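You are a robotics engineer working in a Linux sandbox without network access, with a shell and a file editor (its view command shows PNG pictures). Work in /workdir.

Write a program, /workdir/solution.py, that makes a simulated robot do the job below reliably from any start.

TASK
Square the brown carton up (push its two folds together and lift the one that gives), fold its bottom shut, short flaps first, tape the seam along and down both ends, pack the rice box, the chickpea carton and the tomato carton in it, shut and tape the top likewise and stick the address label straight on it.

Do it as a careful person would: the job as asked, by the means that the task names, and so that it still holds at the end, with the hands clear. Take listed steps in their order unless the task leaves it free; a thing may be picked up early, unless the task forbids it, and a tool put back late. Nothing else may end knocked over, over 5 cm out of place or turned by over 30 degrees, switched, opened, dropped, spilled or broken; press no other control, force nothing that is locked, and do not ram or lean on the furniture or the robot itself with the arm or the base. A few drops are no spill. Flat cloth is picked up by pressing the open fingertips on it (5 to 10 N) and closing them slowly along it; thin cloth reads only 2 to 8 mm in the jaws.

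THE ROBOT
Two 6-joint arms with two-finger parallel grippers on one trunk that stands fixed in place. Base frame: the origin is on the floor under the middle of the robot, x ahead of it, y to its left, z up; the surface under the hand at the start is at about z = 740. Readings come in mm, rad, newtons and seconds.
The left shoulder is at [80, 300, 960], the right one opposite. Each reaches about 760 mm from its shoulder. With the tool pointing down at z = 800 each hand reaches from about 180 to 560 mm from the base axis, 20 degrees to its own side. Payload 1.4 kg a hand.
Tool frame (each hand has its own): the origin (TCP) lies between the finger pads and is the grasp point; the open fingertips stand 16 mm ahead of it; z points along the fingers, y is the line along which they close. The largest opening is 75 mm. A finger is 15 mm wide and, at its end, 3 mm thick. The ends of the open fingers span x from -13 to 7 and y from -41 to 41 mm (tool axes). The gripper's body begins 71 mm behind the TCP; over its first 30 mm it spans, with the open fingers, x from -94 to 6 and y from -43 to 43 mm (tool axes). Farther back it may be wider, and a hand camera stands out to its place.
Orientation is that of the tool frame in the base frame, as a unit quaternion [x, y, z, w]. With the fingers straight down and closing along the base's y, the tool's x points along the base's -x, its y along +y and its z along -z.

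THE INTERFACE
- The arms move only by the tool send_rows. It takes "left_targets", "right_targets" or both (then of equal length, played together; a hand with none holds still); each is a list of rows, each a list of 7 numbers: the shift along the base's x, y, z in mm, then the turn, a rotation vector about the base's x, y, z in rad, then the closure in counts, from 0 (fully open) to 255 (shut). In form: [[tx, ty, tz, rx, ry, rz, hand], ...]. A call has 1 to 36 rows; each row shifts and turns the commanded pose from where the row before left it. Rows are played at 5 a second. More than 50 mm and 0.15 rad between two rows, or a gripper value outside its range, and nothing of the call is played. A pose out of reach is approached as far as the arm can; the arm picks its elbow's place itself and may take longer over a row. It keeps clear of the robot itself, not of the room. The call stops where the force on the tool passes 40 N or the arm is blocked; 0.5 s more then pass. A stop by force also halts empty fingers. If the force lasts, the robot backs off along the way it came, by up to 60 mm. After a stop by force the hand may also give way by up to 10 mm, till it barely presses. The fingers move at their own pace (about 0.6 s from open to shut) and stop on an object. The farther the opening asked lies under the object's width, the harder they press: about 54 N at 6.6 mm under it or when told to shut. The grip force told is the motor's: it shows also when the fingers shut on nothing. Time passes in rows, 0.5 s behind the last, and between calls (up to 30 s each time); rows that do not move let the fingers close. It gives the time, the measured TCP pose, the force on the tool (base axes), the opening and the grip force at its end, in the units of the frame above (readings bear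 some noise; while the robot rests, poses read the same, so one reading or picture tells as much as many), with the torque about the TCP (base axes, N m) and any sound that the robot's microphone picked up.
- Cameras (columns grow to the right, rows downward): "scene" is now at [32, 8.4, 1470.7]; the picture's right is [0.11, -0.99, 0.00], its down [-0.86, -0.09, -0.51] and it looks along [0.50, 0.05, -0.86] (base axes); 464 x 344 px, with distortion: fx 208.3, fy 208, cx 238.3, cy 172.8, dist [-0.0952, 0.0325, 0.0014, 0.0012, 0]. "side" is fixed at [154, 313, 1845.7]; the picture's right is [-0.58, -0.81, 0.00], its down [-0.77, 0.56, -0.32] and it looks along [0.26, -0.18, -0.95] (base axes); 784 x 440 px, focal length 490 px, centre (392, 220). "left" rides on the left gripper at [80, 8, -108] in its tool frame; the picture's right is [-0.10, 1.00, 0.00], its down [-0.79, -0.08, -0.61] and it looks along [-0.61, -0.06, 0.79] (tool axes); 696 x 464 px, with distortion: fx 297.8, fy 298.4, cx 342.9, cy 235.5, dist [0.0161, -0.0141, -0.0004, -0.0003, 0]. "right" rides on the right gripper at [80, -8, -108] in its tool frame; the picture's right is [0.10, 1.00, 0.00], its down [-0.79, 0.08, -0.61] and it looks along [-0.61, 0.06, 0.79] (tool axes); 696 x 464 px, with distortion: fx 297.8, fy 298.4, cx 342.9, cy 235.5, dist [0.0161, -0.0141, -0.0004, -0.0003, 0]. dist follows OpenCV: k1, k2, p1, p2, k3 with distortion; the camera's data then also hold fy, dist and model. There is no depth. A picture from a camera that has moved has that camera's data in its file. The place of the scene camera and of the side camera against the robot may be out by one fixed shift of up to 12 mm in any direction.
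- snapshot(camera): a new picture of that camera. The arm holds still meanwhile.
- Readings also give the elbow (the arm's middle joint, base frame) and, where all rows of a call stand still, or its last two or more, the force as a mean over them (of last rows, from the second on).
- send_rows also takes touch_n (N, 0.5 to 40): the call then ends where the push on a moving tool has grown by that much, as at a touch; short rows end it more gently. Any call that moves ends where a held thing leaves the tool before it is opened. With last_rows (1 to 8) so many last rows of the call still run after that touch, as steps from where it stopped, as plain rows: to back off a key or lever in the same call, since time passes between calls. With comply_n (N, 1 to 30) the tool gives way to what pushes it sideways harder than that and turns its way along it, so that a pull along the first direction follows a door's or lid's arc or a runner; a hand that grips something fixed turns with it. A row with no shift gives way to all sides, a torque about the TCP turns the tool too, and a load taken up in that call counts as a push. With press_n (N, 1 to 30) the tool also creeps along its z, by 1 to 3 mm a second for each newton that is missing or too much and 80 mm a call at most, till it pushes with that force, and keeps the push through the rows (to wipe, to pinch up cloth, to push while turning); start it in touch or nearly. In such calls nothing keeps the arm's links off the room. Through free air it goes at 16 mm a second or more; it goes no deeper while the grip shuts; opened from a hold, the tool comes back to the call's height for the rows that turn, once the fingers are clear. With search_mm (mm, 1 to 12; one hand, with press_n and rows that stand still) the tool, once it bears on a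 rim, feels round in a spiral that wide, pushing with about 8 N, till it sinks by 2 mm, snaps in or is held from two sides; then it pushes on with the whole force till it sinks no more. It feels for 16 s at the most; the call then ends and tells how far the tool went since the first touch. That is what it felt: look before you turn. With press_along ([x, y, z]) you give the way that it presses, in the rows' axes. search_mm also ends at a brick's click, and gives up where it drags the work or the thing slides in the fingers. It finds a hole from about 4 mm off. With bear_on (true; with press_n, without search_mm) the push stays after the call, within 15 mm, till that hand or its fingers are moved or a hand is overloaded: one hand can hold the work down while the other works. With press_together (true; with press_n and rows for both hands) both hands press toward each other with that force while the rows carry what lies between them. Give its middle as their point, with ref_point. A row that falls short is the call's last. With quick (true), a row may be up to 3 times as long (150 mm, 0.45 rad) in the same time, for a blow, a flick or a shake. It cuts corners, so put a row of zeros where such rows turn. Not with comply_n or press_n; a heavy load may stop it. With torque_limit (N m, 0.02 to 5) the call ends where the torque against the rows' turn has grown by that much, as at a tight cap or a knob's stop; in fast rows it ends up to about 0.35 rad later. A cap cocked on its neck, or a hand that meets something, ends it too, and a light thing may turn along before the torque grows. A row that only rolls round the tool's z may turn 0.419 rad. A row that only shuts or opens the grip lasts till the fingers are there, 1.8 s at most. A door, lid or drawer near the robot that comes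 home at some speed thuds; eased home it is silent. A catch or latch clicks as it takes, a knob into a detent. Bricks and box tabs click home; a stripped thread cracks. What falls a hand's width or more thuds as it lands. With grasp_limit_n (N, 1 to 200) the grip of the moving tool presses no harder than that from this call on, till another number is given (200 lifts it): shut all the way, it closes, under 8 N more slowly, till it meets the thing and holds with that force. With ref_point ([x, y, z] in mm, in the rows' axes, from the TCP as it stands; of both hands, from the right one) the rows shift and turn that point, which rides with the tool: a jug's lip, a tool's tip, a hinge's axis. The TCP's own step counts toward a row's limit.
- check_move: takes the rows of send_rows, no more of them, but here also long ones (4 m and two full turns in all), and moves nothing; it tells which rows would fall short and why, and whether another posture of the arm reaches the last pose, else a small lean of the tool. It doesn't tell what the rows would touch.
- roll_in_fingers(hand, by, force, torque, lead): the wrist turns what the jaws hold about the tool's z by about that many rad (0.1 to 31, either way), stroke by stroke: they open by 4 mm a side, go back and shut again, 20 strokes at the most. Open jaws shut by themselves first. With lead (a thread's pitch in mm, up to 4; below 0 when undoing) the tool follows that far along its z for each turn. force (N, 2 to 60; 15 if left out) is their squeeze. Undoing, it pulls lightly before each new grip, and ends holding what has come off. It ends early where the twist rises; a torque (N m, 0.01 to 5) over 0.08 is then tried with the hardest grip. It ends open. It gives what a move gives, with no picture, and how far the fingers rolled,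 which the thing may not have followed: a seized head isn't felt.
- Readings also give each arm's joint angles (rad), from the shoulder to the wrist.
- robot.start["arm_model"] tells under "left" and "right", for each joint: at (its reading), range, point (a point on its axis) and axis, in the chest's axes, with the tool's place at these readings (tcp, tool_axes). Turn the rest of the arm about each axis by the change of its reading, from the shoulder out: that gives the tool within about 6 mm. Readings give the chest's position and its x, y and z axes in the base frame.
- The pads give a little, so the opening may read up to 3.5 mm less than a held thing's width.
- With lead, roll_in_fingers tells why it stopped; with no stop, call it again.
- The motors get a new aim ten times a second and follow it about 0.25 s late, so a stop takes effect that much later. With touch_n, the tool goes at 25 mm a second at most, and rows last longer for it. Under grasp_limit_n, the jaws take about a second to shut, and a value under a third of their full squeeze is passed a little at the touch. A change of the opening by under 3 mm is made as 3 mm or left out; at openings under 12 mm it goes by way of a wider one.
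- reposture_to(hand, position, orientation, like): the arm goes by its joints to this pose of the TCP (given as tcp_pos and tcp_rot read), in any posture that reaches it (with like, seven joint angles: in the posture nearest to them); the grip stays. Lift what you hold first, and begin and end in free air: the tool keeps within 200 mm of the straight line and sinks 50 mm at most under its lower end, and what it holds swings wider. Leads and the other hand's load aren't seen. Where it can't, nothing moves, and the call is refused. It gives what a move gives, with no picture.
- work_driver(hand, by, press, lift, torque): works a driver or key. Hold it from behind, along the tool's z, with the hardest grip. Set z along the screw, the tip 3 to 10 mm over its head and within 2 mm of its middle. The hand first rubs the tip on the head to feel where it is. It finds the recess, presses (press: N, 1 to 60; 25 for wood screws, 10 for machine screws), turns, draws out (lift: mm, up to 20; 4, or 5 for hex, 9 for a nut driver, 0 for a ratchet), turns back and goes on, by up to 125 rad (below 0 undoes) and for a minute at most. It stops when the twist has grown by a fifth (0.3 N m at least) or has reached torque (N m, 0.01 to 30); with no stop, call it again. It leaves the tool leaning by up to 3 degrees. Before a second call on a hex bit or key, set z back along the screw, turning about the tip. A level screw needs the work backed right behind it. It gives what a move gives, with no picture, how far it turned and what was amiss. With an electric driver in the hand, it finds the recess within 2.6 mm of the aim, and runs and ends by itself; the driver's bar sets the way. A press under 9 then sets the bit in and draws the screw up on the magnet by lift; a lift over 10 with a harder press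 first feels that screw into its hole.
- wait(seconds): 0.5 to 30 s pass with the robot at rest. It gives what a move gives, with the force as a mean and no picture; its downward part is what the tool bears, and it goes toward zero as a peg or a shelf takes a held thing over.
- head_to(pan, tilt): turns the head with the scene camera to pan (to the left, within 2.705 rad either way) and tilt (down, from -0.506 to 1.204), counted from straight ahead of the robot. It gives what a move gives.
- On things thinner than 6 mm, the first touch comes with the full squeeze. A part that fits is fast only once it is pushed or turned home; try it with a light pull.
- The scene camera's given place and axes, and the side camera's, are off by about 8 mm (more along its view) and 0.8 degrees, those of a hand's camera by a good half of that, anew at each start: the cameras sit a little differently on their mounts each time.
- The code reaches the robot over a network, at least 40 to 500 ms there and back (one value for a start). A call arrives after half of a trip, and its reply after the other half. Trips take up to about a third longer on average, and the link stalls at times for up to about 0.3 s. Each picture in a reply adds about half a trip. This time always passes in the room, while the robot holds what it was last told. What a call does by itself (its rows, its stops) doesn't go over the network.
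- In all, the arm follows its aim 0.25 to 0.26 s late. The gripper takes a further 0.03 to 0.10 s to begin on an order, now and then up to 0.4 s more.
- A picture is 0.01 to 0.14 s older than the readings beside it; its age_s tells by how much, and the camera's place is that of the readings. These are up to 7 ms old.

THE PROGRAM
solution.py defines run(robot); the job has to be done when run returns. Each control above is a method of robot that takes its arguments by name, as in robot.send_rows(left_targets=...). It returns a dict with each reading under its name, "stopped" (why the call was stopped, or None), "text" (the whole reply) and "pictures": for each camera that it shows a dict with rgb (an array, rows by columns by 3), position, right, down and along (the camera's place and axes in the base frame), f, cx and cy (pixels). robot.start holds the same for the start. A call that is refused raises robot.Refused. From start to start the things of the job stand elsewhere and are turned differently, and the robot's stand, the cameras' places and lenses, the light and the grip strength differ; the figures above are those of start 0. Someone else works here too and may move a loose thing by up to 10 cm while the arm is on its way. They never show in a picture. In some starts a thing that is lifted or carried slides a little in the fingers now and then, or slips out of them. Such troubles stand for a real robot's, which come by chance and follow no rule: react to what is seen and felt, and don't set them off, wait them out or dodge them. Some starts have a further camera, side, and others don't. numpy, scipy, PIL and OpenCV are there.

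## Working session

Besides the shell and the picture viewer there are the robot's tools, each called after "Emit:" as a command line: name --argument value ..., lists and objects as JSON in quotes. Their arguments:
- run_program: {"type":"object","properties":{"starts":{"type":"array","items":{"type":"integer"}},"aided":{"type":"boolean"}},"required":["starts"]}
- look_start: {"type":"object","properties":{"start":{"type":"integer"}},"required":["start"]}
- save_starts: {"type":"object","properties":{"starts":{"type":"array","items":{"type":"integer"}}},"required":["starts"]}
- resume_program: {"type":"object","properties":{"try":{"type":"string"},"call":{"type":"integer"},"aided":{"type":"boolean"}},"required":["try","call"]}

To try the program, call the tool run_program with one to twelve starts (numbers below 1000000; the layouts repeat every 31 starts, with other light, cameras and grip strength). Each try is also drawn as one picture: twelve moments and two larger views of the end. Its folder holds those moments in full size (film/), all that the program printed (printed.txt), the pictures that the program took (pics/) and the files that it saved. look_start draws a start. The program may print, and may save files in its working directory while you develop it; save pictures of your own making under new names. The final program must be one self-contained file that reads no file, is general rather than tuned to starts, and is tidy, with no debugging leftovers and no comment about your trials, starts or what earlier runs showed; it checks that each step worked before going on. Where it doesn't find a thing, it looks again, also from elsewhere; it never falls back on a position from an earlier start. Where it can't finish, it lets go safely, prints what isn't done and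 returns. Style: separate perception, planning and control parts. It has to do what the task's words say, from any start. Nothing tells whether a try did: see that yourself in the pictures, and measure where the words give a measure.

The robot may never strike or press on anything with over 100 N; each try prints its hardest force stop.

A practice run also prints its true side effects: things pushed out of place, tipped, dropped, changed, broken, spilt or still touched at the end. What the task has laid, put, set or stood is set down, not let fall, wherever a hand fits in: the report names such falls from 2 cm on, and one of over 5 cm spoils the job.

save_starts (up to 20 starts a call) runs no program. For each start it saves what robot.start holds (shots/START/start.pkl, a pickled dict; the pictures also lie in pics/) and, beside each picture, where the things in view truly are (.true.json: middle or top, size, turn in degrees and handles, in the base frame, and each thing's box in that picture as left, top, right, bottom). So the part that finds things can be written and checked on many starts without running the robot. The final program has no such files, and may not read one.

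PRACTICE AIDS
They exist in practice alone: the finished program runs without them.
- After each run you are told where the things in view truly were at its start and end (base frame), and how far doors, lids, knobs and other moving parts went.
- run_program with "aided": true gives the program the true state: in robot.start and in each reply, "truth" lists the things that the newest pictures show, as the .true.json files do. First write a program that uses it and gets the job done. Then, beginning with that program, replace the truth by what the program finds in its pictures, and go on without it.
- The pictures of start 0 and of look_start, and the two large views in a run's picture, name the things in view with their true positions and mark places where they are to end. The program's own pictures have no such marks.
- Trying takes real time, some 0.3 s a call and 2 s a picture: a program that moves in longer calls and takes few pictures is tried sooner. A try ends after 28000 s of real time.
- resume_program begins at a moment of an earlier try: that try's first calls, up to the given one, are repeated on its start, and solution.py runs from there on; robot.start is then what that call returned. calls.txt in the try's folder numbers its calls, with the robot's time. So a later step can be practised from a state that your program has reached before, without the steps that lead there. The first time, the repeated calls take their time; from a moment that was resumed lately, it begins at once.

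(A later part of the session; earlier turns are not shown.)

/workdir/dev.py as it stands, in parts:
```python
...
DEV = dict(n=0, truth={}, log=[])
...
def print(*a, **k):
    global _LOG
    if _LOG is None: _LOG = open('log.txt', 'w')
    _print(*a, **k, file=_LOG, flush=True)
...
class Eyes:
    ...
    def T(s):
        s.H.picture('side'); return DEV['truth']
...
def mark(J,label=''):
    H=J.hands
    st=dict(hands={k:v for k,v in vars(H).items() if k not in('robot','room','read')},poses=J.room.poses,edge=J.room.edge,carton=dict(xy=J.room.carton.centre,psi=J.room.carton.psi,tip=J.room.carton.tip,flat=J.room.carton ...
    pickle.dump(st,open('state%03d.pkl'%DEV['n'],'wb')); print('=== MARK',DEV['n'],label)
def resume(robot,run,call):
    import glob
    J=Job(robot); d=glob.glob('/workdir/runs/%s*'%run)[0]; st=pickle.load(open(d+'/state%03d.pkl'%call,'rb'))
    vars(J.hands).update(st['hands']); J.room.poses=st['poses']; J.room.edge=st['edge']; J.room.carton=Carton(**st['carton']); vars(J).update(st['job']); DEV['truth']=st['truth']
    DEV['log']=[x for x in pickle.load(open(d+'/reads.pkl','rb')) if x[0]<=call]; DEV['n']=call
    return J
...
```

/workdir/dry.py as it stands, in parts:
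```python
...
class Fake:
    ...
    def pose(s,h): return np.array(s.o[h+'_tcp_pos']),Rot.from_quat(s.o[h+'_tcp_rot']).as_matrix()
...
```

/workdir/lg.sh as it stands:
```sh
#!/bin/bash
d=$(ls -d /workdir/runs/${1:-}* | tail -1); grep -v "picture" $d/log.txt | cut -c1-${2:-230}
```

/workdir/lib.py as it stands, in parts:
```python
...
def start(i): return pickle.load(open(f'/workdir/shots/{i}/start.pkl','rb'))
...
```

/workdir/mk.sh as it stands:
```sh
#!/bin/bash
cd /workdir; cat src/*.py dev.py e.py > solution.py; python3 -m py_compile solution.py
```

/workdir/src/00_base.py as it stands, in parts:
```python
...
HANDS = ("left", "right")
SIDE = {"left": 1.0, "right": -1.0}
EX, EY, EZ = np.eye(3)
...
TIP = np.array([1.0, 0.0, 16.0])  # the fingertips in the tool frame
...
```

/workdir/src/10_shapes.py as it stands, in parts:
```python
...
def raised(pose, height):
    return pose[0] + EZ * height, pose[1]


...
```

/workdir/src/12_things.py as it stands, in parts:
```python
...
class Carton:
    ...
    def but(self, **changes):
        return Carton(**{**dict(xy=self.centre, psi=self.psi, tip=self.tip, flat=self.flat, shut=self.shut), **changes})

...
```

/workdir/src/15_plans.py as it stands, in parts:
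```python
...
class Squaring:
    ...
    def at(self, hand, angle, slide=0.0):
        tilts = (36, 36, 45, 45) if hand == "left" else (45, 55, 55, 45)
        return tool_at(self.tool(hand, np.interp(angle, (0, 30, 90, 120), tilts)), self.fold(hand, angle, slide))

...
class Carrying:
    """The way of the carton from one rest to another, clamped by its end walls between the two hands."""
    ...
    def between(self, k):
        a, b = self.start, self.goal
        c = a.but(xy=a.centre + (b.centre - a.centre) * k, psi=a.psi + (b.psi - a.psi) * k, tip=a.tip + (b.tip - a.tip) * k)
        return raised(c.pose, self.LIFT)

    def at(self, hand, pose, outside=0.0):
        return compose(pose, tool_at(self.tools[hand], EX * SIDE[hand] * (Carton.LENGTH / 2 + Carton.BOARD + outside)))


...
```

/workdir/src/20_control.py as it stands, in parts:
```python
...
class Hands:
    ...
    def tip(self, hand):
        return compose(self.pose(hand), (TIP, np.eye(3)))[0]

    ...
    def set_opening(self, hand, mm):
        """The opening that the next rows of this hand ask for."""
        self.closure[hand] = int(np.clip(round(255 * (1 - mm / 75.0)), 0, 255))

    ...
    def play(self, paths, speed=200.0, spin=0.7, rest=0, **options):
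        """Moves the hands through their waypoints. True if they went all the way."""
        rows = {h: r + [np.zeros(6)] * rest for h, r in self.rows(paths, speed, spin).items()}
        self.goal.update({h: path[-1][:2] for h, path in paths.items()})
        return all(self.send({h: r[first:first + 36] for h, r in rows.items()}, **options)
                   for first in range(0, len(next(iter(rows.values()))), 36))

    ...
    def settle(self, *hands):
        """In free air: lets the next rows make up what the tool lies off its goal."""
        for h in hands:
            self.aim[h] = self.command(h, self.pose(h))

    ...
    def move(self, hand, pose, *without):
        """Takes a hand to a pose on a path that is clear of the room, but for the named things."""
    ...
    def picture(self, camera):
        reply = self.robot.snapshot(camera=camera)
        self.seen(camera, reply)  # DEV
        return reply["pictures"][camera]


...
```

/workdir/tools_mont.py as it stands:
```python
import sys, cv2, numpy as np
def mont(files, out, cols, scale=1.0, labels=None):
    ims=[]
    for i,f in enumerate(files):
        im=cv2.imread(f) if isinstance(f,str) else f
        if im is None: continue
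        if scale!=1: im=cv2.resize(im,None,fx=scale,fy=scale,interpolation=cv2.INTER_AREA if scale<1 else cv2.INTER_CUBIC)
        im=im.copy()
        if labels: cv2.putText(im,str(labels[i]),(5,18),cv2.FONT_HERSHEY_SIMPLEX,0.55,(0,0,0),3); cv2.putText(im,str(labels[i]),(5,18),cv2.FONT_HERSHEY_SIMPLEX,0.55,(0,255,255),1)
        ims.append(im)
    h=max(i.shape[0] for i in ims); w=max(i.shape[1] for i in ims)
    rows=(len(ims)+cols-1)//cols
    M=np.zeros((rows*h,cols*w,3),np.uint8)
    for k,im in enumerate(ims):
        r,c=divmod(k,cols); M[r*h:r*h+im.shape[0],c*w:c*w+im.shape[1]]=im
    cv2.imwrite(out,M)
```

```bash
cd /workdir; for r in $(ls runs | tail -4); do echo "#### $r"; sed -n '/MARK.*room/,$p' runs/$r/log.txt | grep -v -e picture -e '^ *[0-9]* t *[0-9]' | sed 's/bbf.*lw=/lw=/' | cut -c1-150; done
```

```text
#### 026_start0
=== MARK 29 room
   drift {'left': array([-7.1, 26.4,  3.1]), 'right': array([-4.2, 27.6,  2.1])} 4.998705100664438 span 409.54992114389864
   span 405.9 [-1.2 -2.   0.5] [-1.7  1.5  0.1]
     lw=2 | inside [295 157 830] y-75 t | 
   span 404.3 [-1.3 -1.8  0.6] [-0.6  2.6 -0.6]
     lw=2 | inside [295 159 833] y-75 t | 
   span 400.4 [-3.2 -3.6  1.3] [-2.1  3.2  1. ]
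     lw=12 | inside [296 156 829] y-75 t | 
   span 394.5 [-3.7 -4.8  1.5] [-3.5  6.1  7.2]
     lw=20 | inside [297 156 829] y-75 t | 
   span 379.3 [-2.5  0.2 -0.3] [-0.2 -1.1 -2.6]
   span 292.8 [-2.3  0.3  0.3] [-4.1  1.7  4.6]
     lw=90 rbf=0 rtf=0 | inside [299 157 830] y-76 t | 
   span 289.0 [-1.3  3.7 -2.5] [-2.5  1.9  2.3]
     lw=93 rbf=0 rtf=0 | inside [333  16 836] y-75 t | 
     lw=31 | inside [331  90 828] y-80 t | 
     lw=31 | inside [331  90 828] y-80 t | 
=== MARK 56 square
    best clamp the carton 0.86 (140, 30)
    best clamp the carton 0.95 (110, 30)
     lw=23 | inside [329 100 832] y-80 t | 
        [374 106 745]2 b[400 -46 821] l[366 149 781]
   tips [358.6 103.4 829.6] [404.6 -98.1 825.7] 206.69859138703376
     lw=2 | inside [437 160 846] y-92 t | 
        [481 145 761]9 b[476 -21 797] l[482 181 762]
   tips [484.4  64.  836.6] [467.6 -67.6 821.4] 133.4812824648781
     lw=2 | inside [424 161 828] y-93 t | 
        [468 159 742]0 b[460 -10 752] l[470 194 749]
=== MARK 65 level
    best clamp the carton 0.91 (110, 30)
    best clamp the carton 0.95 (110, 30)
     lw=2 | inside [424 161 828] y-93 t | 
        [469 159 742]0 b[460 -10 752] l[470 194 749]
   tips [470.6 102.9 827.6] [ 470.1 -103.9  828.4] 206.82349608860585
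     lw=2 | inside [424 161 828] y-93 t | 
        [469 159 742]0 b[460 -10 752] l[470 194 749]
   tips [471.2  22.6 873.6] [470.7 -24.2 874.3] 46.822918858360076
     lw=2 | inside [424 161 828] y-93 t | 
        [469 159 742]0 b[460 -10 752] l[470 194 749]
=== MARK 74 tipped
#### 026_start20
=== MARK 29 room
   drift {'left': array([-3.5, 27.1,  7.4]), 'right': array([-1.2, 18.2, -0.8])} 1.9907141779103767 span 419.08340258456593
   span 412.9 [-0.5 -1.8  0.7] [-1.7  4.   1.2]
     lw=2 | inside [451  -1 830] y-85 t | 
   span 410.0 [-0.8 -2.8  0.7] [-3.5  4.6 -0.4]
     lw=4 | inside [450   0 831] y-85 t | 
   span 404.5 [-0.4 -3.9  1.8] [-4.5  6.8  0.7]
     lw=12 | inside [451  -2 828] y-85 t | 
   span 396.9 [-0.9 -5.4  2.2] [-5.7 10.7  6.1]
     lw=20 rbf=0 | inside [450  -2 828] y-85 t | 
   span 383.8 [-1.7 -0.  -0.1] [-1.6  0.3 -3.9]
   span 294.2 [-2.4  0.8 -0.1] [-3.9  6.9  6.7]
     lw=90 rbf=0 rtf=0 | inside [453  -2 830] y-86 t | 
   span 290.7 [-2.1  1.  -3.1] [-2.   5.6  7. ]
     lw=91 rbf=0 rtf=0 | inside [453  -5 834] y-86 t | 
     lw=135 rbf=0 rtf=0 rw=135 | inside [452 -18 828] y-88 t | 
     lw=71 rbf=0 rtf=0 | inside [452 -18 828] y-88 t | 
=== MARK 56 square
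    best clamp the carton 1.0 (110, 25)
    best clamp the carton 0.95 (100, 30)
     lw=88 rbf=0 rtf=0 | inside [455 -29 828] y-87 t | 
        [499 -26 742]0 b[500 -32 915] l[493  93 829]
   tips [488.1  98.1 828.6] [ 510.6 -151.3  829.1] 250.44983431674987
     lw=11 rbf=0 | inside [416 153 870] y-106 t | 
        [448 105 792]25 b[410 -24 896] l[460 146 795]
   tips [469.6  53.9 871.9] [466.  -57.2 867.4] 111.3172804008185
     lw=34 rbf=0 | inside [401 159 828] y-102 t | 
        [444 150 742]0 b[416  14 843] l[455 200 794]
=== MARK 65 tipped
#### 026_start4
=== MARK 29 room
   drift {'left': array([ 0.2, 14. ,  7.8]), 'right': array([0.2, 5.7, 4.6])} 6.966103821757315 span 418.31770394890026
   span 412.6 [-1.8 -2.2 -0.1] [-1.3  3.4  1.6]
     lw=2 | inside [420  78 830] y-89 t | 
   span 409.9 [-2.7 -3.6  0. ] [-2.   3.6  1.6]
     lw=2 | inside [419  81 833] y-89 t | 
   span 405.5 [-4.9 -4.7  0.9] [-2.7  5.4  4.3]
     lw=13 | inside [419  77 828] y-89 t | 
   span 399.2 [-5.4 -6.4  1.2] [-2.4  7.9  6.8]
     lw=19 rbf=0 | inside [419  77 828] y-89 t | 
   span 385.7 [-4.4  0.1 -0.5] [-2.1  0.2 -1. ]
   span 298.2 [-4.3  0.8 -0.5] [-3.2  3.8  4.6]
     lw=90 rbf=0 rtf=0 | inside [424  77 830] y-90 t | 
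   span 293.3 [-2.9  2.  -1.4] [-2.8  2.5  3.2]
     lw=91 rbf=0 rtf=0 | inside [429   8 834] y-88 t | 
     lw=28 rbf=0 | inside [429  81 828] y-89 t | 
     lw=28 rbf=0 | inside [429  81 828] y-89 t | 
=== MARK 59 square
    best clamp the carton 0.98 (110, 25)
    best clamp the carton 1.0 (110, 25)
     lw=28 rbf=0 | inside [431  83 828] y-89 t | 
        [475  83 742]0 b[477 -67 826] l[475 129 785]
   tips [467.2 131.4 830. ] [ 465.1 -129.2  826.9] 260.64116717071465
     lw=2 rbf=0 | inside [422 170 942] y-71 t | 
        [377 150 857]57 b[440  -7 870] l[371 186 860]
   tips [469.1  60.1 877. ] [468.3 -57.8 875.7] 117.91338137987871
     lw=9 rbf=0 | inside [444  80 939] y-79 t | 
        [396  70 855]58 b[456 -89 872] l[404 109 865]
=== MARK 68 tipped
#### 026_start7
=== MARK 29 room
   drift {'left': array([-14.1,  23.1,   9.5]), 'right': array([-7.6, 23. , -1.3])} 0.6832162099203742 span 413.1922908062176
   span 407.7 [-0.  -1.4  0.7] [-4.8  2.  -1.2]
     lw=2 | inside [371  45 830] y-62 t | 
   span 404.5 [ 0.1 -1.7  1.2] [-7.4  2.3 -2.7]
     lw=3 | inside [370  46 832] y-63 t | 
   span 399.4 [ 0.6 -2.5  1.6] [-9.6  3.4 -1.8]
     lw=12 | inside [370  44 828] y-63 t | 
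   span 391.4 [ 1.4 -3.   2.6] [-12.3   7.2   4. ]
     lw=19 | inside [370  45 828] y-63 t | 
   span 377.4 [-0.7 -0.   0.7] [-3.  -0.8 -2.8]
   span 287.3 [-2.   1.1  0.2] [-7.2  5.3  5.9]
     lw=92 rbf=0 rtf=0 rw=92 | inside [371  43 830] y-62 t | 
   span 286.0 [-1.2  3.  -3.1] [-3.2  3.1  4.6]
     lw=91 rbf=0 rtf=0 rw=91 | inside [392   7 833] y-62 t | 
     lw=68 rbf=0 rtf=0 rw=68 | inside [321 141 828] y-67 t | 
     lw=33 | inside [321 141 828] y-67 t | 
=== MARK 56 square
    best clamp the carton -0.58 (140, 35)
Traceback (most recent call last):
  File "solution.py", line 890, in run
    try: exp(robot)
         ~~~^^^^^^^
  File "solution.py", line 899, in exp
    if abs(c.psi-90)>8: J.carry(c.but(xy=(470,0),psi=90)); mark(J,'level')
                        ~~~~~~~^^^^^^^^^^^^^^^^^^^^^^^^^^
  File "solution.py", line 777, in carry
    plan = Carrying(self.room, goal)
  File "solution.py", line 517, in __init__
    choice = best(itertools.product(range(0, 221, 10), (25, 20, 30, 15, 35)), score, "clamp the carton")
  File "solution.py", line 386, in best
    raise Failure("no way to " + what)
<run_path>.Failure: no way to clamp the carton
```

```bash
cd /workdir; ls runs/026_start20/film; sed -n '/MARK.*square/,$p' runs/026_start20/log.txt | grep '^ *[0-9]* t *[0-9]' | cut -c1-250; python3 - <<'E'
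from lib import *
d='runs/026_start20/'
fs=sorted(glob.glob(d+'film/*'))[-5:-2]+[glob.glob(d+'p%03d*.jpg'%n)[0] for n in (61,63,66)]
mont(fs,'v/a.png',3,0.6,[os.path.basename(f) for f in fs])
E
```

```text
00_0s.png
01_7s.png
02_11s.png
03_17s.png
04_29s.png
05_40s.png
06_54s.png
07_65s.png
08_78s.png
09_84s.png
10_106s.png
11_109s.png
 57 t 94.7 | l [478 143 831] e[-1.1 1.1 1. ] r[0 0 0] F[0 0 -1] o75.0 
 58 t 96.8 | r [506 -196 830] e[1.8 0.2 0.9] r[0 0 0] F[1 0 -1] o75.0 
 59 t 97.8 | l [479 123 831] e[-0.8 0.1 -0.5] r[0 0 0] F[0 0 1] o75.0 | r [504 -176 830] e[-0.9 -1.1 -0.9] r[1 0 0] F[-1 -1 1] o75.0 
 60 t 99.3 | l [481 112 831] e[0. 0. 0.] r[0 0 0] F[0 0 0] o75.0 | r [505 -166 830] e[0. 0. 0.] r[0 0 0] F[-1 0 1] o75.0 TOUCH1l
 62 t105.7 | l [472 69 877] e[0. 0. 0.] r[0 0 0] F[-1 1 2] o75.0 | r [467 -72 875] e[0. 0. 0.] r[0 0 0] F[-1 -2 -1] o75.0 
 64 t108.2 | l [472 170 881] e[-1.4 -0.4 -1. ] r[0 0 0] F[-1 -1 1] o75.0 | r [471 -170 883] e[1.3 1.9 3.2] r[1 0 0] F[-2 0 2] o75.0 
```

View /workdir/v/a.png

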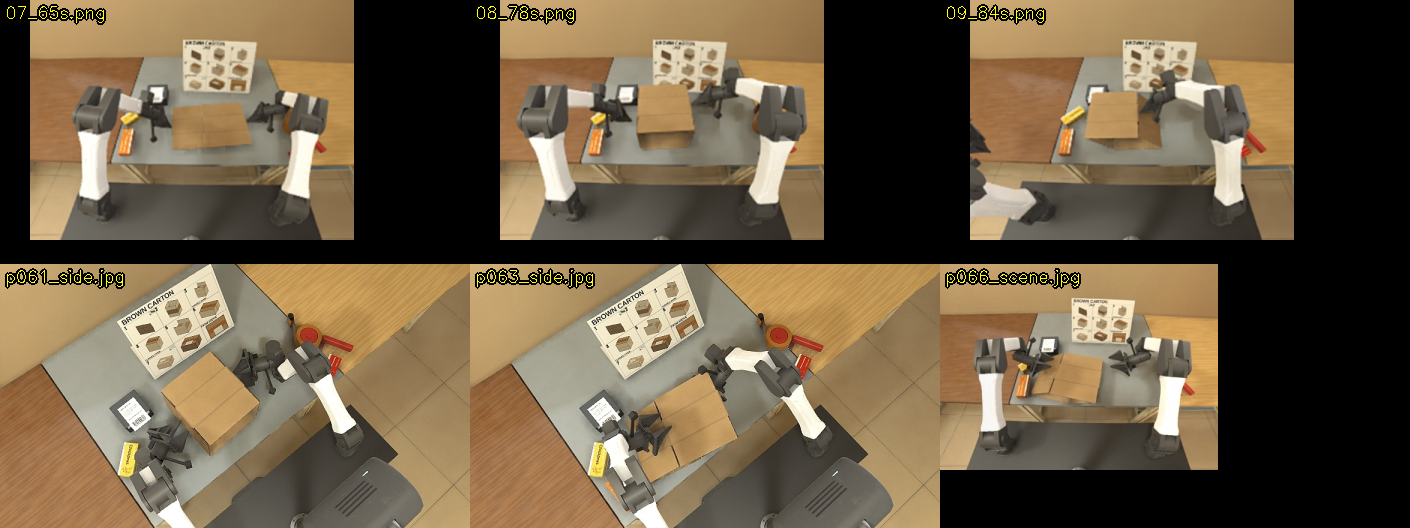

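```bash
cd /workdir; cat > e.py <<'E'
def exp(robot):
    J=resume(robot,'026_start20',56); H=J.hands
    c=J.room.carton; plan=Carrying(J.room,c.but(xy=(470,0),psi=90,tip=90)); start=plan.start.pose
    for h in HANDS:
        H.set_opening(h,75); H.move(h,plan.at(h,start,plan.OUTSIDE))
    H.play({h:[plan.at(h,start,12)] for h in HANDS},speed=80)
    H.play({h:[plan.at(h,start,-20)] for h in HANDS},touch_n=5)
    out={h:(H.tip(h)-start[0])@c.left*SIDE[h]-123.5 for h in HANDS}; print(out); mark(J)
    def go(pose,F):
        H.play({h:[plan.at(h,pose,out[h])+([(-SIDE[h]*F*pose[1][:,0],TIP)],)] for h in HANDS},speed=60,spin=0.4)
        H.picture('side'); T=DEV['last_truth']
        g=lambda n:(np.array(T[n]['centre']) if n in T else np.zeros(3))
        print('    tips',H.tip('left'),H.tip('right'),'L',g('brown carton left wall'),'R',g('brown carton right wall'),[T[n].get('now') for n in ('brown carton left wall','brown carton right wall') if n in T],T.get('brown carton',{}).get('tilt'),T.get('brown carton',{}).get('yaw'))
    go(start,12); H.picture('left'); H.picture('right')
    for z in (10,30,50,70,90,12): go(raised(start,z),12)
    for p in plan.way[2::2]: go(p,12)
    H.picture('scene')
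E
./mk.sh
```

```text
(no output)
```

Emit:
resume_program --try "026_start20" --call 56 --aided true

```text
start 20: the program ran to its end; ended at 121 s after 41 calls; force stops 0; side effects: kit carton right is still touched; kit carton left top is still touched; kit carton does not stay where it was left; picture: runs/027_start20/film.png
truly, at the start (base frame, mm): brown carton middle [498.0, -26.0, 742.0], turned -85.0 degrees; rice box middle [381.0, 338.0, 760.0], turned 3.0 degrees; brown carton inside top [454.0, -30.0, 828.0], turned -85.0 degrees; chickpea carton middle [424.0, 209.0, 761.0], turned 163.0 degrees; tomato carton middle [335.0, -531.0, 759.0], turned 114.0 degrees; address label middle [658.0, 221.0, 815.0], turned -88.0 degrees; brown carton back bottom flap middle [419.0, -203.0, 752.0], turned to 0.0 degrees (shut 90.0, open 0.0); brown carton front bottom flap middle [405.0, -34.0, 742.0], turned to 0.0 degrees (shut 90.0, open 0.0); brown carton left bottom flap middle [406.0, 2.0, 749.0], turned to 0.0 degrees (shut 90.0, open 0.0); brown carton back wall middle [512.0, -195.0, 752.0], turned to 178.0 degrees (shut 90.0, open 0.0); brown carton left wall middle [496.0, 9.0, 749.0], turned to 2.0 degrees (shut 90.0, open 0.0); brown carton left top flap middle [585.0, 16.0, 749.0], turned to 0.0 degrees (shut 90.0, open 0.0); brown carton back top flap middle [606.0, -188.0, 752.0], turned to 0.0 degrees (shut 90.0, open 0.0); label feeder middle [684.0, 222.0, 777.0], turned -88.0 degrees; brown carton front top flap middle [592.0, -19.0, 742.0], turned to 0.0 degrees (shut 90.0, open 0.0); red tape gun middle [556.0, -405.0, 769.0], turned 7.0 degrees
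truly, at the end (base frame, mm): brown carton middle [433.0, 40.0, 760.0], turned -91.0 degrees; rice box middle [381.0, 338.0, 760.0], turned 3.0 degrees; chickpea carton middle [538.0, 338.0, 761.0], turned 135.0 degrees; tomato carton middle [335.0, -531.0, 759.0], turned 114.0 degrees; address label middle [658.0, 221.0, 815.0], turned -88.0 degrees; brown carton right wall middle [435.0, -103.0, 858.0], turned to 67.6 degrees (shut 90.0, open 0.0); brown carton right top flap middle [525.0, -106.0, 852.0], turned to 0.2 degrees (shut 90.0, open 0.0); brown carton left wall middle [441.0, 138.0, 829.0], turned to 67.6 degrees (shut 90.0, open 0.0); brown carton left top flap middle [531.0, 135.0, 823.0], turned to 0.8 degrees (shut 90.0, open 0.0); brown carton back wall middle [443.0, -5.0, 927.0], turned to 112.4 degrees (shut 90.0, open 0.0); brown carton right bottom flap middle [345.0, -100.0, 864.0], turned to -0.0 degrees (shut 90.0, open 0.0); brown carton back top flap middle [536.0, -8.0, 921.0], turned to -0.0 degrees (shut 90.0, open 0.0); brown carton left bottom flap middle [352.0, 141.0, 835.0], turned to 0.0 degrees (shut 90.0, open 0.0); brown carton back bottom flap middle [349.0, -2.0, 933.0], turned to 0.1 degrees (shut 90.0, open 0.0); brown carton front top flap middle [527.0, 37.0, 756.0], turned to 3.6 degrees (shut 90.0, open 0.0); brown carton front bottom flap middle [340.0, 43.0, 766.0], turned to 0.1 degrees (shut 90.0, open 0.0)
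truly, parts that move: brown carton back bottom flap turns from 90 (shut) to 0 (open) degrees: 0 at the start, 0 to 0.1 on the way, 0.1 at the end; brown carton front bottom flap turns from 90 (shut) to 0 (open) degrees: 0 at the start, 0 to 0.1 on the way, 0.1 at the end; brown carton left bottom flap turns from 90 (shut) to 0 (open) degrees: 0 at the start, 0 to 0 on the way, 0 at the end; brown carton back wall turns from 90 (shut) to 0 (open) degrees: 178 at the start, 45 to 178 on the way, 112.4 at the end; brown carton left wall turns from 90 (shut) to 0 (open) degrees: 2 at the start, 2 to 135 on the way, 67.6 at the end; brown carton left top flap turns from 90 (shut) to 0 (open) degrees: 0 at the start, 0 to 2.1 on the way, 0.8 at the end; brown carton back top flap turns from 90 (shut) to 0 (open) degrees: 0 at the start, 0 to 0.1 on the way, -0 at the end; brown carton front top flap turns from 90 (shut) to 0 (open) degrees: 0 at the start, 0 to 3.6 on the way, 3.6 at the end
```

```bash
cd /workdir; ./lg.sh "" 170 | sed 's/ o75.0//g; s/ *[0-9]* t *[0-9.]* | l \[[^]]*\]//; s/| r \[[^]]*\]//'
```

```text
    best clamp the carton 1.0 (110, 25)
    best clamp the carton 0.95 (100, 30)
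 e[-0.9 0.9 1.5] r[0 0 0] F[1 0 0] 
 58 t 97.0  e[1.2 -0.1 0.8] r[0 0 0] F[-1 0 2] 
 e[-0.9 -0.5 -0.6] r[0 0 0] F[1 0 1]  e[-0.9 -0.2 -0.2] r[0 0 0] F[0 0 1] 
 e[0. 0. 0.] r[0 0 0] F[-1 1 1]  e[0. 0. 0.] r[0 0 0] F[0 0 0] TOUCH1l
{'left': np.float64(1.3826908653272199), 'right': np.float64(2.2334145245284134)}
=== MARK 60 
 e[5. 5. -2.] r[1 -1 2] F[0 8 2] o74.9  e[6.2 -5.3 -0.6] r[-1 -1 -2] F[2 -7 1] o74.8 
    tips [484.4  95.8 829. ] [ 504.1 -147.8  829. ] L [492.  94. 829.] R [0. 0. 0.] [89.8] 0 -88.0
 e[4.3 5.1 -5.3] r[1 0 2] F[-1 7 -2]  e[5. -5.1 -2.7] r[-1 -1 -2] F[0 -8 0] 
    tips [483.6  95.9 835.5] [ 502.9 -147.6  836.9] L [491.  94. 835.] R [ 500. -149.  837.] [89.4, 89.4] 0 -88.0
 e[3.9 4.6 -5.5] r[1 0 1] F[0 8 -2]  e[5.3 -5.2 -3.1] r[-1 -1 -2] F[2 -9 -2] 
    tips [483.2  95.4 855.3] [ 503.2 -147.7  856.6] L [490.  94. 855.] R [ 500. -149.  855.] [89.6, 89.6] 0 -88.0
 e[3.4 4.4 -6. ] r[1 0 1] F[1 9 -2]  e[5.2 -5.2 -4.3] r[-1 -1 -2] F[2 -9 0] 
    tips [482.7  95.2 874.8] [ 503.3 -147.7  875.4] L [490.  94. 874.] R [ 500. -149.  874.] [89.8, 89.8] 0 -88.0
 e[4.1 4.2 -5.8] r[1 0 1] F[-1 10 -2]  e[5.3 -5.5 -3.8] r[-1 -1 -2] F[2 -9 -2] 
    tips [483.3  95.  895. ] [ 503.4 -148.   895.9] L [490.  94. 895.] R [ 500. -150.  894.] [89.9, 89.9] 0 -88.0
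 e[4.  4.5 -6.2] r[1 0 1] F[0 10 -2]  e[5.4 -5.4 -5.1] r[-1 -1 -2] F[2 -8 -1] 
    tips [483.2  95.3 914.5] [ 503.5 -148.   914.7] L [490.  94. 914.] R [ 500. -150.  913.] [90.0, 90.0] 0 -88.0
 e[3.3 4.7 -4.9] r[1 0 1] F[-1 8 2]  e[5.2 -5.3 -3.1] r[-1 -1 -2] F[0 -9 0] 
    tips [482.6  95.5 837.8] [ 503.2 -147.8  838.5] L [490.  94. 838.] R [ 500. -150.  838.] [89.7, 89.7] 0 -88.0
 e[3.  4.7 -6.1] r[1 0 2] F[0 8 -2]  e[4.9 -5.6 -4.3] r[-1 -1 -2] F[2 -9 -3] 
    tips [481.   98.2 857.6] [ 499.4 -145.6  858.8] L [489.  96. 858.] R [ 496. -147.  860.] [89.9, 89.9] 9 -88.0
 e[2.6 3.9 -5.5] r[1 0 1] F[0 8 -2]  e[4.6 -6.1 -5.9] r[-2 -1 -2] F[1 -7 -1] 
    tips [479.3 100.3 876.2] [ 495.8 -143.7  875.9] L [488.  99. 876.] R [ 493. -145.  880.] [90.2, 90.2] 19 -89.0
 e[2.1 0.5 -3.6] r[1 0 1] F[1 2 -1]  e[0.4 -1.6 -4.6] r[-1 0 0] F[2 -2 -2] 
    tips [477.4  99.5 893.3] [ 488.3 -136.5  892.8] L [448. 100. 828.] R [ 493. -134.  879.] [69.2, 69.2] 12 -79.0
 e[-0.1 -0.5 -1.4] r[0 0 0] F[-2 0 0]  e[-1.5 -1.3 -5. ] r[0 0 0] F[1 -2 -1] 
    tips [474.  101.1 906.9] [ 483.3 -133.7  904.3] L [446. 107. 828.] R [ 485. -128.  876.] [68.8, 68.8] 12 -81.0
 e[-0.8 0.3 -1. ] r[0 0 0] F[0 1 0]  e[-1.3 -0.9 -3.9] r[0 0 0] F[-1 -2 -1] 
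    tips [472.3 104.7 915. ] [ 480.6 -130.7  913.4] L [444. 115. 827.] R [ 478. -122.  870.] [68.6, 68.6] 10 -82.0
 e[-0.7 -0.4 0.2] r[0 0 0] F[-1 0 0]  e[-1.4 -1. -3.2] r[0 -1 0] F[-1 -2 -1] 
    tips [471.6 106.7 919.7] [ 477.8 -128.3  918. ] L [442. 123. 827.] R [ 469. -117.  864.] [68.5, 68.5] 9 -84.0
 e[-0.5 -0.5 -0.3] r[0 0 0] F[-2 1 1]  e[-1.8 -0.8 -3.4] r[0 0 0] F[0 -1 0] 
    tips [471.1 109.3 918.7] [ 474.8 -125.6  917.5] L [441. 129. 827.] R [ 459. -111.  859.] [68.6, 68.6] 8 -86.0
 e[-1. -0.9 3.6] r[-1 -1 0] F[-2 1 2]  e[-1.8 -0.6 -3.1] r[0 0 0] F[-2 -1 0] 
    tips [469.8 111.4 918.1] [ 472.1 -122.9  913.5] L [438. 135. 827.] R [ 446. -107.  855.] [68.7, 68.7] 7 -88.0
 e[2.1 -2.2 13.1] r[-4 -2 0] F[-2 0 6] o74.9  e[-2. -0.5 -3. ] r[0 0 0] F[-1 -1 0] 
    tips [472.5 112.6 919.7] [ 469.4 -120.3  905.1] L [439. 138. 828.] R [ 435. -104.  855.] [68.3, 68.3] 7 -91.0
 e[8.8 -3.3 26.4] r[-7 -4 2] F[2 -1 10] o74.9  e[-2. -0.9 -2.9] r[0 -1 0] F[-2 -1 1] 
    tips [479.  113.7 921.3] [ 466.9 -118.2  893. ] L [441. 138. 829.] R [ 435. -104.  858.] [67.6, 67.6] 8 -91.0
```

```bash
cd /workdir; cat > e.py <<'E'
def exp(robot):
    J=resume(robot,'027_start20',60); H=J.hands
    def state():
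        H.picture('side'); T=DEV['last_truth']
        g=lambda n:(np.array(T[n]['centre']) if n in T else np.zeros(3))
        lw=[T[n].get('now') for n in ('brown carton left wall','brown carton right wall') if n in T]
        print('    tips',H.tip('left'),H.tip('right'),'L',g('brown carton left wall'),'R',g('brown carton right wall'),lw,T.get('brown carton',{}).get('tilt'),T.get('brown carton',{}).get('yaw'))
        return lw[0] if lw else 90
    for trial,F in enumerate((12,12,20)):
        c=J.room.carton; plan=Carrying(J.room,c.but(xy=(470,0),psi=90,tip=90)); start=plan.start.pose
        if trial:
            for h in HANDS: H.move(h,plan.at(h,start,plan.OUTSIDE+20),'carton')
            H.play({h:[plan.at(h,start,20)] for h in HANDS},speed=80)
            H.play({h:[plan.at(h,start,-20)] for h in HANDS},touch_n=5)
        out={h:(H.tip(h)-start[0])@c.left*SIDE[h]-123.5 for h in HANDS}; print('TRIAL',out)
        def go(pose,F):
            H.play({h:[plan.at(h,pose,out[h])+([(-SIDE[h]*F*pose[1][:,0],TIP)],)] for h in HANDS},speed=60,spin=0.4)
            return state()
        go(start,F); ok=True
        for k in (0,.17,.21,.25,.29,.33,.45,.6,.8,1):
            if abs(go(plan.between(k),F)-90)>6: ok=False; H.picture('left'); H.picture('right'); break
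        if ok: break
        H.play({h:[(H.pose(h)[0]+EY*SIDE[h]*50,H.pose(h)[1])] for h in HANDS},speed=50); H.settle(*HANDS)
        if state()<45: break
        T=DEV['last_truth']; t=T['brown carton']; J.room.carton=c.but(xy=t['centre'],psi=t['yaw']+180)
    H.picture('scene')
E
./mk.sh
```

```text
(no output)
```

Emit:
resume_program --try "027_start20" --call 60 --aided true

```text
start 20: the program ran to its end; ended at 138 s after 49 calls; force stops 0; side effects: none; picture: runs/028_start20/film.png
truly, at the start (base frame, mm): brown carton middle [498.0, -26.0, 742.0], turned -85.0 degrees; rice box middle [381.0, 338.0, 760.0], turned 3.0 degrees; brown carton inside top [454.0, -30.0, 828.0], turned -85.0 degrees; chickpea carton middle [424.0, 209.0, 761.0], turned 163.0 degrees; tomato carton middle [335.0, -531.0, 759.0], turned 114.0 degrees; address label middle [658.0, 221.0, 815.0], turned -88.0 degrees; brown carton back bottom flap middle [419.0, -203.0, 752.0], turned to 0.0 degrees (shut 90.0, open 0.0); brown carton front bottom flap middle [405.0, -34.0, 742.0], turned to 0.0 degrees (shut 90.0, open 0.0); brown carton left bottom flap middle [406.0, 2.0, 749.0], turned to 0.0 degrees (shut 90.0, open 0.0); brown carton back wall middle [512.0, -195.0, 752.0], turned to 178.0 degrees (shut 90.0, open 0.0); brown carton left wall middle [496.0, 9.0, 749.0], turned to 2.0 degrees (shut 90.0, open 0.0); brown carton left top flap middle [585.0, 16.0, 749.0], turned to 0.0 degrees (shut 90.0, open 0.0); brown carton back top flap middle [606.0, -188.0, 752.0], turned to 0.0 degrees (shut 90.0, open 0.0); label feeder middle [684.0, 222.0, 777.0], turned -88.0 degrees; brown carton front top flap middle [592.0, -19.0, 742.0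], turned to 0.0 degrees (shut 90.0, open 0.0); red tape gun middle [556.0, -405.0, 769.0], turned 7.0 degrees
truly, at the end (base frame, mm): brown carton middle [414.0, 21.0, 742.0], turned -79.0 degrees; rice box middle [381.0, 338.0, 760.0], turned 3.0 degrees; chickpea carton middle [538.0, 338.0, 761.0], turned 135.0 degrees; tomato carton middle [335.0, -531.0, 759.0], turned 114.0 degrees; address label middle [658.0, 221.0, 815.0], turned -88.0 degrees; brown carton right wall middle [444.0, -126.0, 824.0], turned to 71.0 degrees (shut 90.0, open 0.0); brown carton left wall middle [395.0, 113.0, 825.0], turned to 71.0 degrees (shut 90.0, open 0.0); brown carton right bottom flap middle [355.0, -144.0, 823.0], turned to -0.0 degrees (shut 90.0, open 0.0); brown carton left top flap middle [484.0, 130.0, 824.0], turned to 1.2 degrees (shut 90.0, open 0.0); brown carton right top flap middle [532.0, -108.0, 823.0], turned to 0.1 degrees (shut 90.0, open 0.0); brown carton left bottom flap middle [307.0, 95.0, 825.0], turned to 0.0 degrees (shut 90.0, open 0.0); brown carton back wall middle [425.0, -33.0, 906.0], turned to 109.0 degrees (shut 90.0, open 0.0); brown carton back bottom flap middle [333.0, -52.0, 906.0], turned to 0.3 degrees (shut 90.0, open 0.0); brown carton back top flap middle [517.0, -15.0, 906.0], turned to 0.2 degrees (shut 90.0, open 0.0); brown carton front top flap middle [506.0, 39.0, 742.0], turned to 0.9 degrees (shut 90.0, open 0.0); brown carton front bottom flap middle [322.0, 2.0, 742.0], turned to 0.9 degrees (shut 90.0, open 0.0)
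truly, parts that move: brown carton back bottom flap turns from 90 (shut) to 0 (open) degrees: 0 at the start, 0 to 0.3 on the way, 0.3 at the end; brown carton front bottom flap turns from 90 (shut) to 0 (open) degrees: 0 at the start, 0 to 1.1 on the way, 0.9 at the end; brown carton left bottom flap turns from 90 (shut) to 0 (open) degrees: 0 at the start, 0 to 0 on the way, 0 at the end; brown carton back wall turns from 90 (shut) to 0 (open) degrees: 178 at the start, 82 to 178 on the way, 109 at the end; brown carton left wall turns from 90 (shut) to 0 (open) degrees: 2 at the start, 2 to 98 on the way, 71 at the end; brown carton left top flap turns from 90 (shut) to 0 (open) degrees: 0 at the start, 0 to 1.3 on the way, 1.2 at the end; brown carton back top flap turns from 90 (shut) to 0 (open) degrees: 0 at the start, 0 to 0.2 on the way, 0.2 at the end; brown carton front top flap turns from 90 (shut) to 0 (open) degrees: 0 at the start, 0 to 1.2 on the way, 0.9 at the end
```

```bash
cd /workdir; ./lg.sh "" 170 | grep -v ' e\[' 
```

```text
    best clamp the carton 1.0 (110, 25)
    best clamp the carton 0.95 (100, 30)
TRIAL {'left': np.float64(1.365259716777686), 'right': np.float64(2.514841785406418)}
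    tips [484.4  95.9 828.5] [ 504.3 -147.7  828.6] L [492.  94. 829.] R [ 501. -150.  829.] [89.4, 89.4] 0 -88.0
    tips [483.1  95.4 837. ] [ 503.6 -147.9  838.1] L [490.  94. 836.] R [ 500. -150.  837.] [89.2, 89.2] 0 -88.0
    tips [480.3  99.8 870.1] [ 496.6 -144.   871.5] L [489.  98. 871.] R [ 493. -145.  875.] [90.0, 90.0] 16 -89.0
    tips [479.3 100.6 876.7] [ 495.6 -143.   877.4] L [488.  99. 877.] R [ 492. -144.  881.] [90.1, 90.1] 19 -89.0
    tips [477.4  99.  885.9] [ 491.1 -138.9  885.6] L [456.  98. 829.] R [ 491. -138.  877.] [72.4, 72.4] 12 -82.0
    tips [476.2 148.6 884.4] [ 488.8 -187.8  885. ] L [452. 105. 824.] R [ 490. -135.  823.] [70.4, 70.4] 0 -81.0
    best clamp the carton 0.65 (110, 20)
    best clamp the carton 1.0 (110, 25)
TRIAL {'left': np.float64(0.5865243705210617), 'right': np.float64(1.2404002063091042)}
    tips [445.7 133.2 828.9] [ 482.9 -107.6  829.1] L [447. 130. 829.] R [ 488. -111.  829.] [88.5, 88.4] 0 -80.0
    tips [445.3 133.2 838.5] [ 481.6 -107.9  838.4] L [446. 130. 838.] R [ 487. -110.  837.] [88.8, 88.8] 0 -80.0
    tips [449.9 131.8 870.6] [ 479.7 -109.3  870. ] L [452. 130. 873.] R [ 484. -112.  870.] [89.9, 89.9] 16 -82.0
    tips [451.  131.6 876.1] [ 478.7 -110.2  876. ] L [454. 130. 879.] R [ 484. -112.  877.] [90.0, 90.0] 20 -83.0
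    tips [451.7 130.5 882.3] [ 477.8 -111.3  882.5] L [455. 129. 885.] R [ 483. -113.  883.] [90.1, 90.1] 24 -83.0
    tips [453.6 130.  889.5] [ 476.4 -110.9  889.8] L [455. 128. 894.] R [ 460. -115.  874.] [97.5, 97.5] 25 -89.0
    tips [453.8 179.5 888.4] [ 474.6 -159.9  887.8] L [402. 101. 825.] R [ 445. -139.  824.] [71.5, 71.5] 0 -80.0
    best clamp the carton 0.08 (120, 25)
    best clamp the carton 0.95 (100, 30)
TRIAL {'left': np.float64(3.3543411545530546), 'right': np.float64(4.931390377986503)}
    tips [389.7 127.3 830.2] [ 428.9 -113.7  828.7] L [390. 124. 829.] R [ 435. -116.  829.] [88.2, 88.2] 0 -79.0
    tips [390.4 127.4 840.8] [ 428.3 -113.6  840. ] L [390. 124. 839.] R [ 434. -116.  839.] [88.3, 88.3] 0 -80.0
    tips [401.2 124.7 877.5] [ 432.1 -112.2  875.5] L [394. 124. 828.] R [ 445. -110.  871.] [73.8, 73.7] 10 -78.0
    tips [401.7 175.3 876.8] [ 430.9 -160.5  874.5] L [395. 113. 825.] R [ 444. -125.  824.] [71.3, 71.3] 0 -79.0
```

```bash
cd /workdir; python3 - <<'E'
from lib import *
fs=sorted(glob.glob('runs/027*/p*_left.jpg')+glob.glob('runs/027*/p*_right.jpg'))[:2]+sorted(glob.glob('runs/028*/p*_left.jpg')+glob.glob('runs/028*/p*_right.jpg'))[:4]
mont(fs,'v/a.png',2,0.75,[f[5:8]+os.path.basename(f) for f in fs])
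L=pickle.load(open('runs/028_start20/reads.pkl','rb'))
np.set_printoptions(precision=2)
for n,o,*_ in L:
    if 60<n<72: print(n,np.array(o['left_joint angles']),np.array(o['right_joint angles']),o['left_ft_torque'],o['right_ft_torque'])
E
```

```text
61 [ 0.06  0.99  0.    2.13 -1.29  0.56  1.65] [-0.08  1.06  0.    1.95 -1.18  0.34  1.48] [0.32, 0.05, -0.12] [-0.29, 0.0, 0.06]
63 [ 0.06  0.95  0.    2.15 -1.25  0.56  1.65] [-0.08  1.02  0.    1.97 -1.16  0.34  1.47] [0.35, 0.05, -0.15] [-0.31, -0.02, 0.07]
65 [ 0.05  0.75  0.    2.15 -0.81  0.52  1.67] [-0.07  0.79  0.    2.   -0.62  0.38  1.38] [0.24, -0.03, -0.18] [-0.19, 0.01, 0.1]
67 [ 0.04  0.72  0.    2.14 -0.72  0.52  1.68] [-0.07  0.75  0.    1.99 -0.5   0.39  1.37] [0.23, 0.0, -0.2] [-0.16, -0.07, 0.15]
69 [ 0.04  0.69  0.    2.12 -0.62  0.5   1.68] [-0.06  0.72  0.    1.98 -0.38  0.38  1.37] [0.09, -0.02, -0.1] [0.12, 0.03, -0.08]
```

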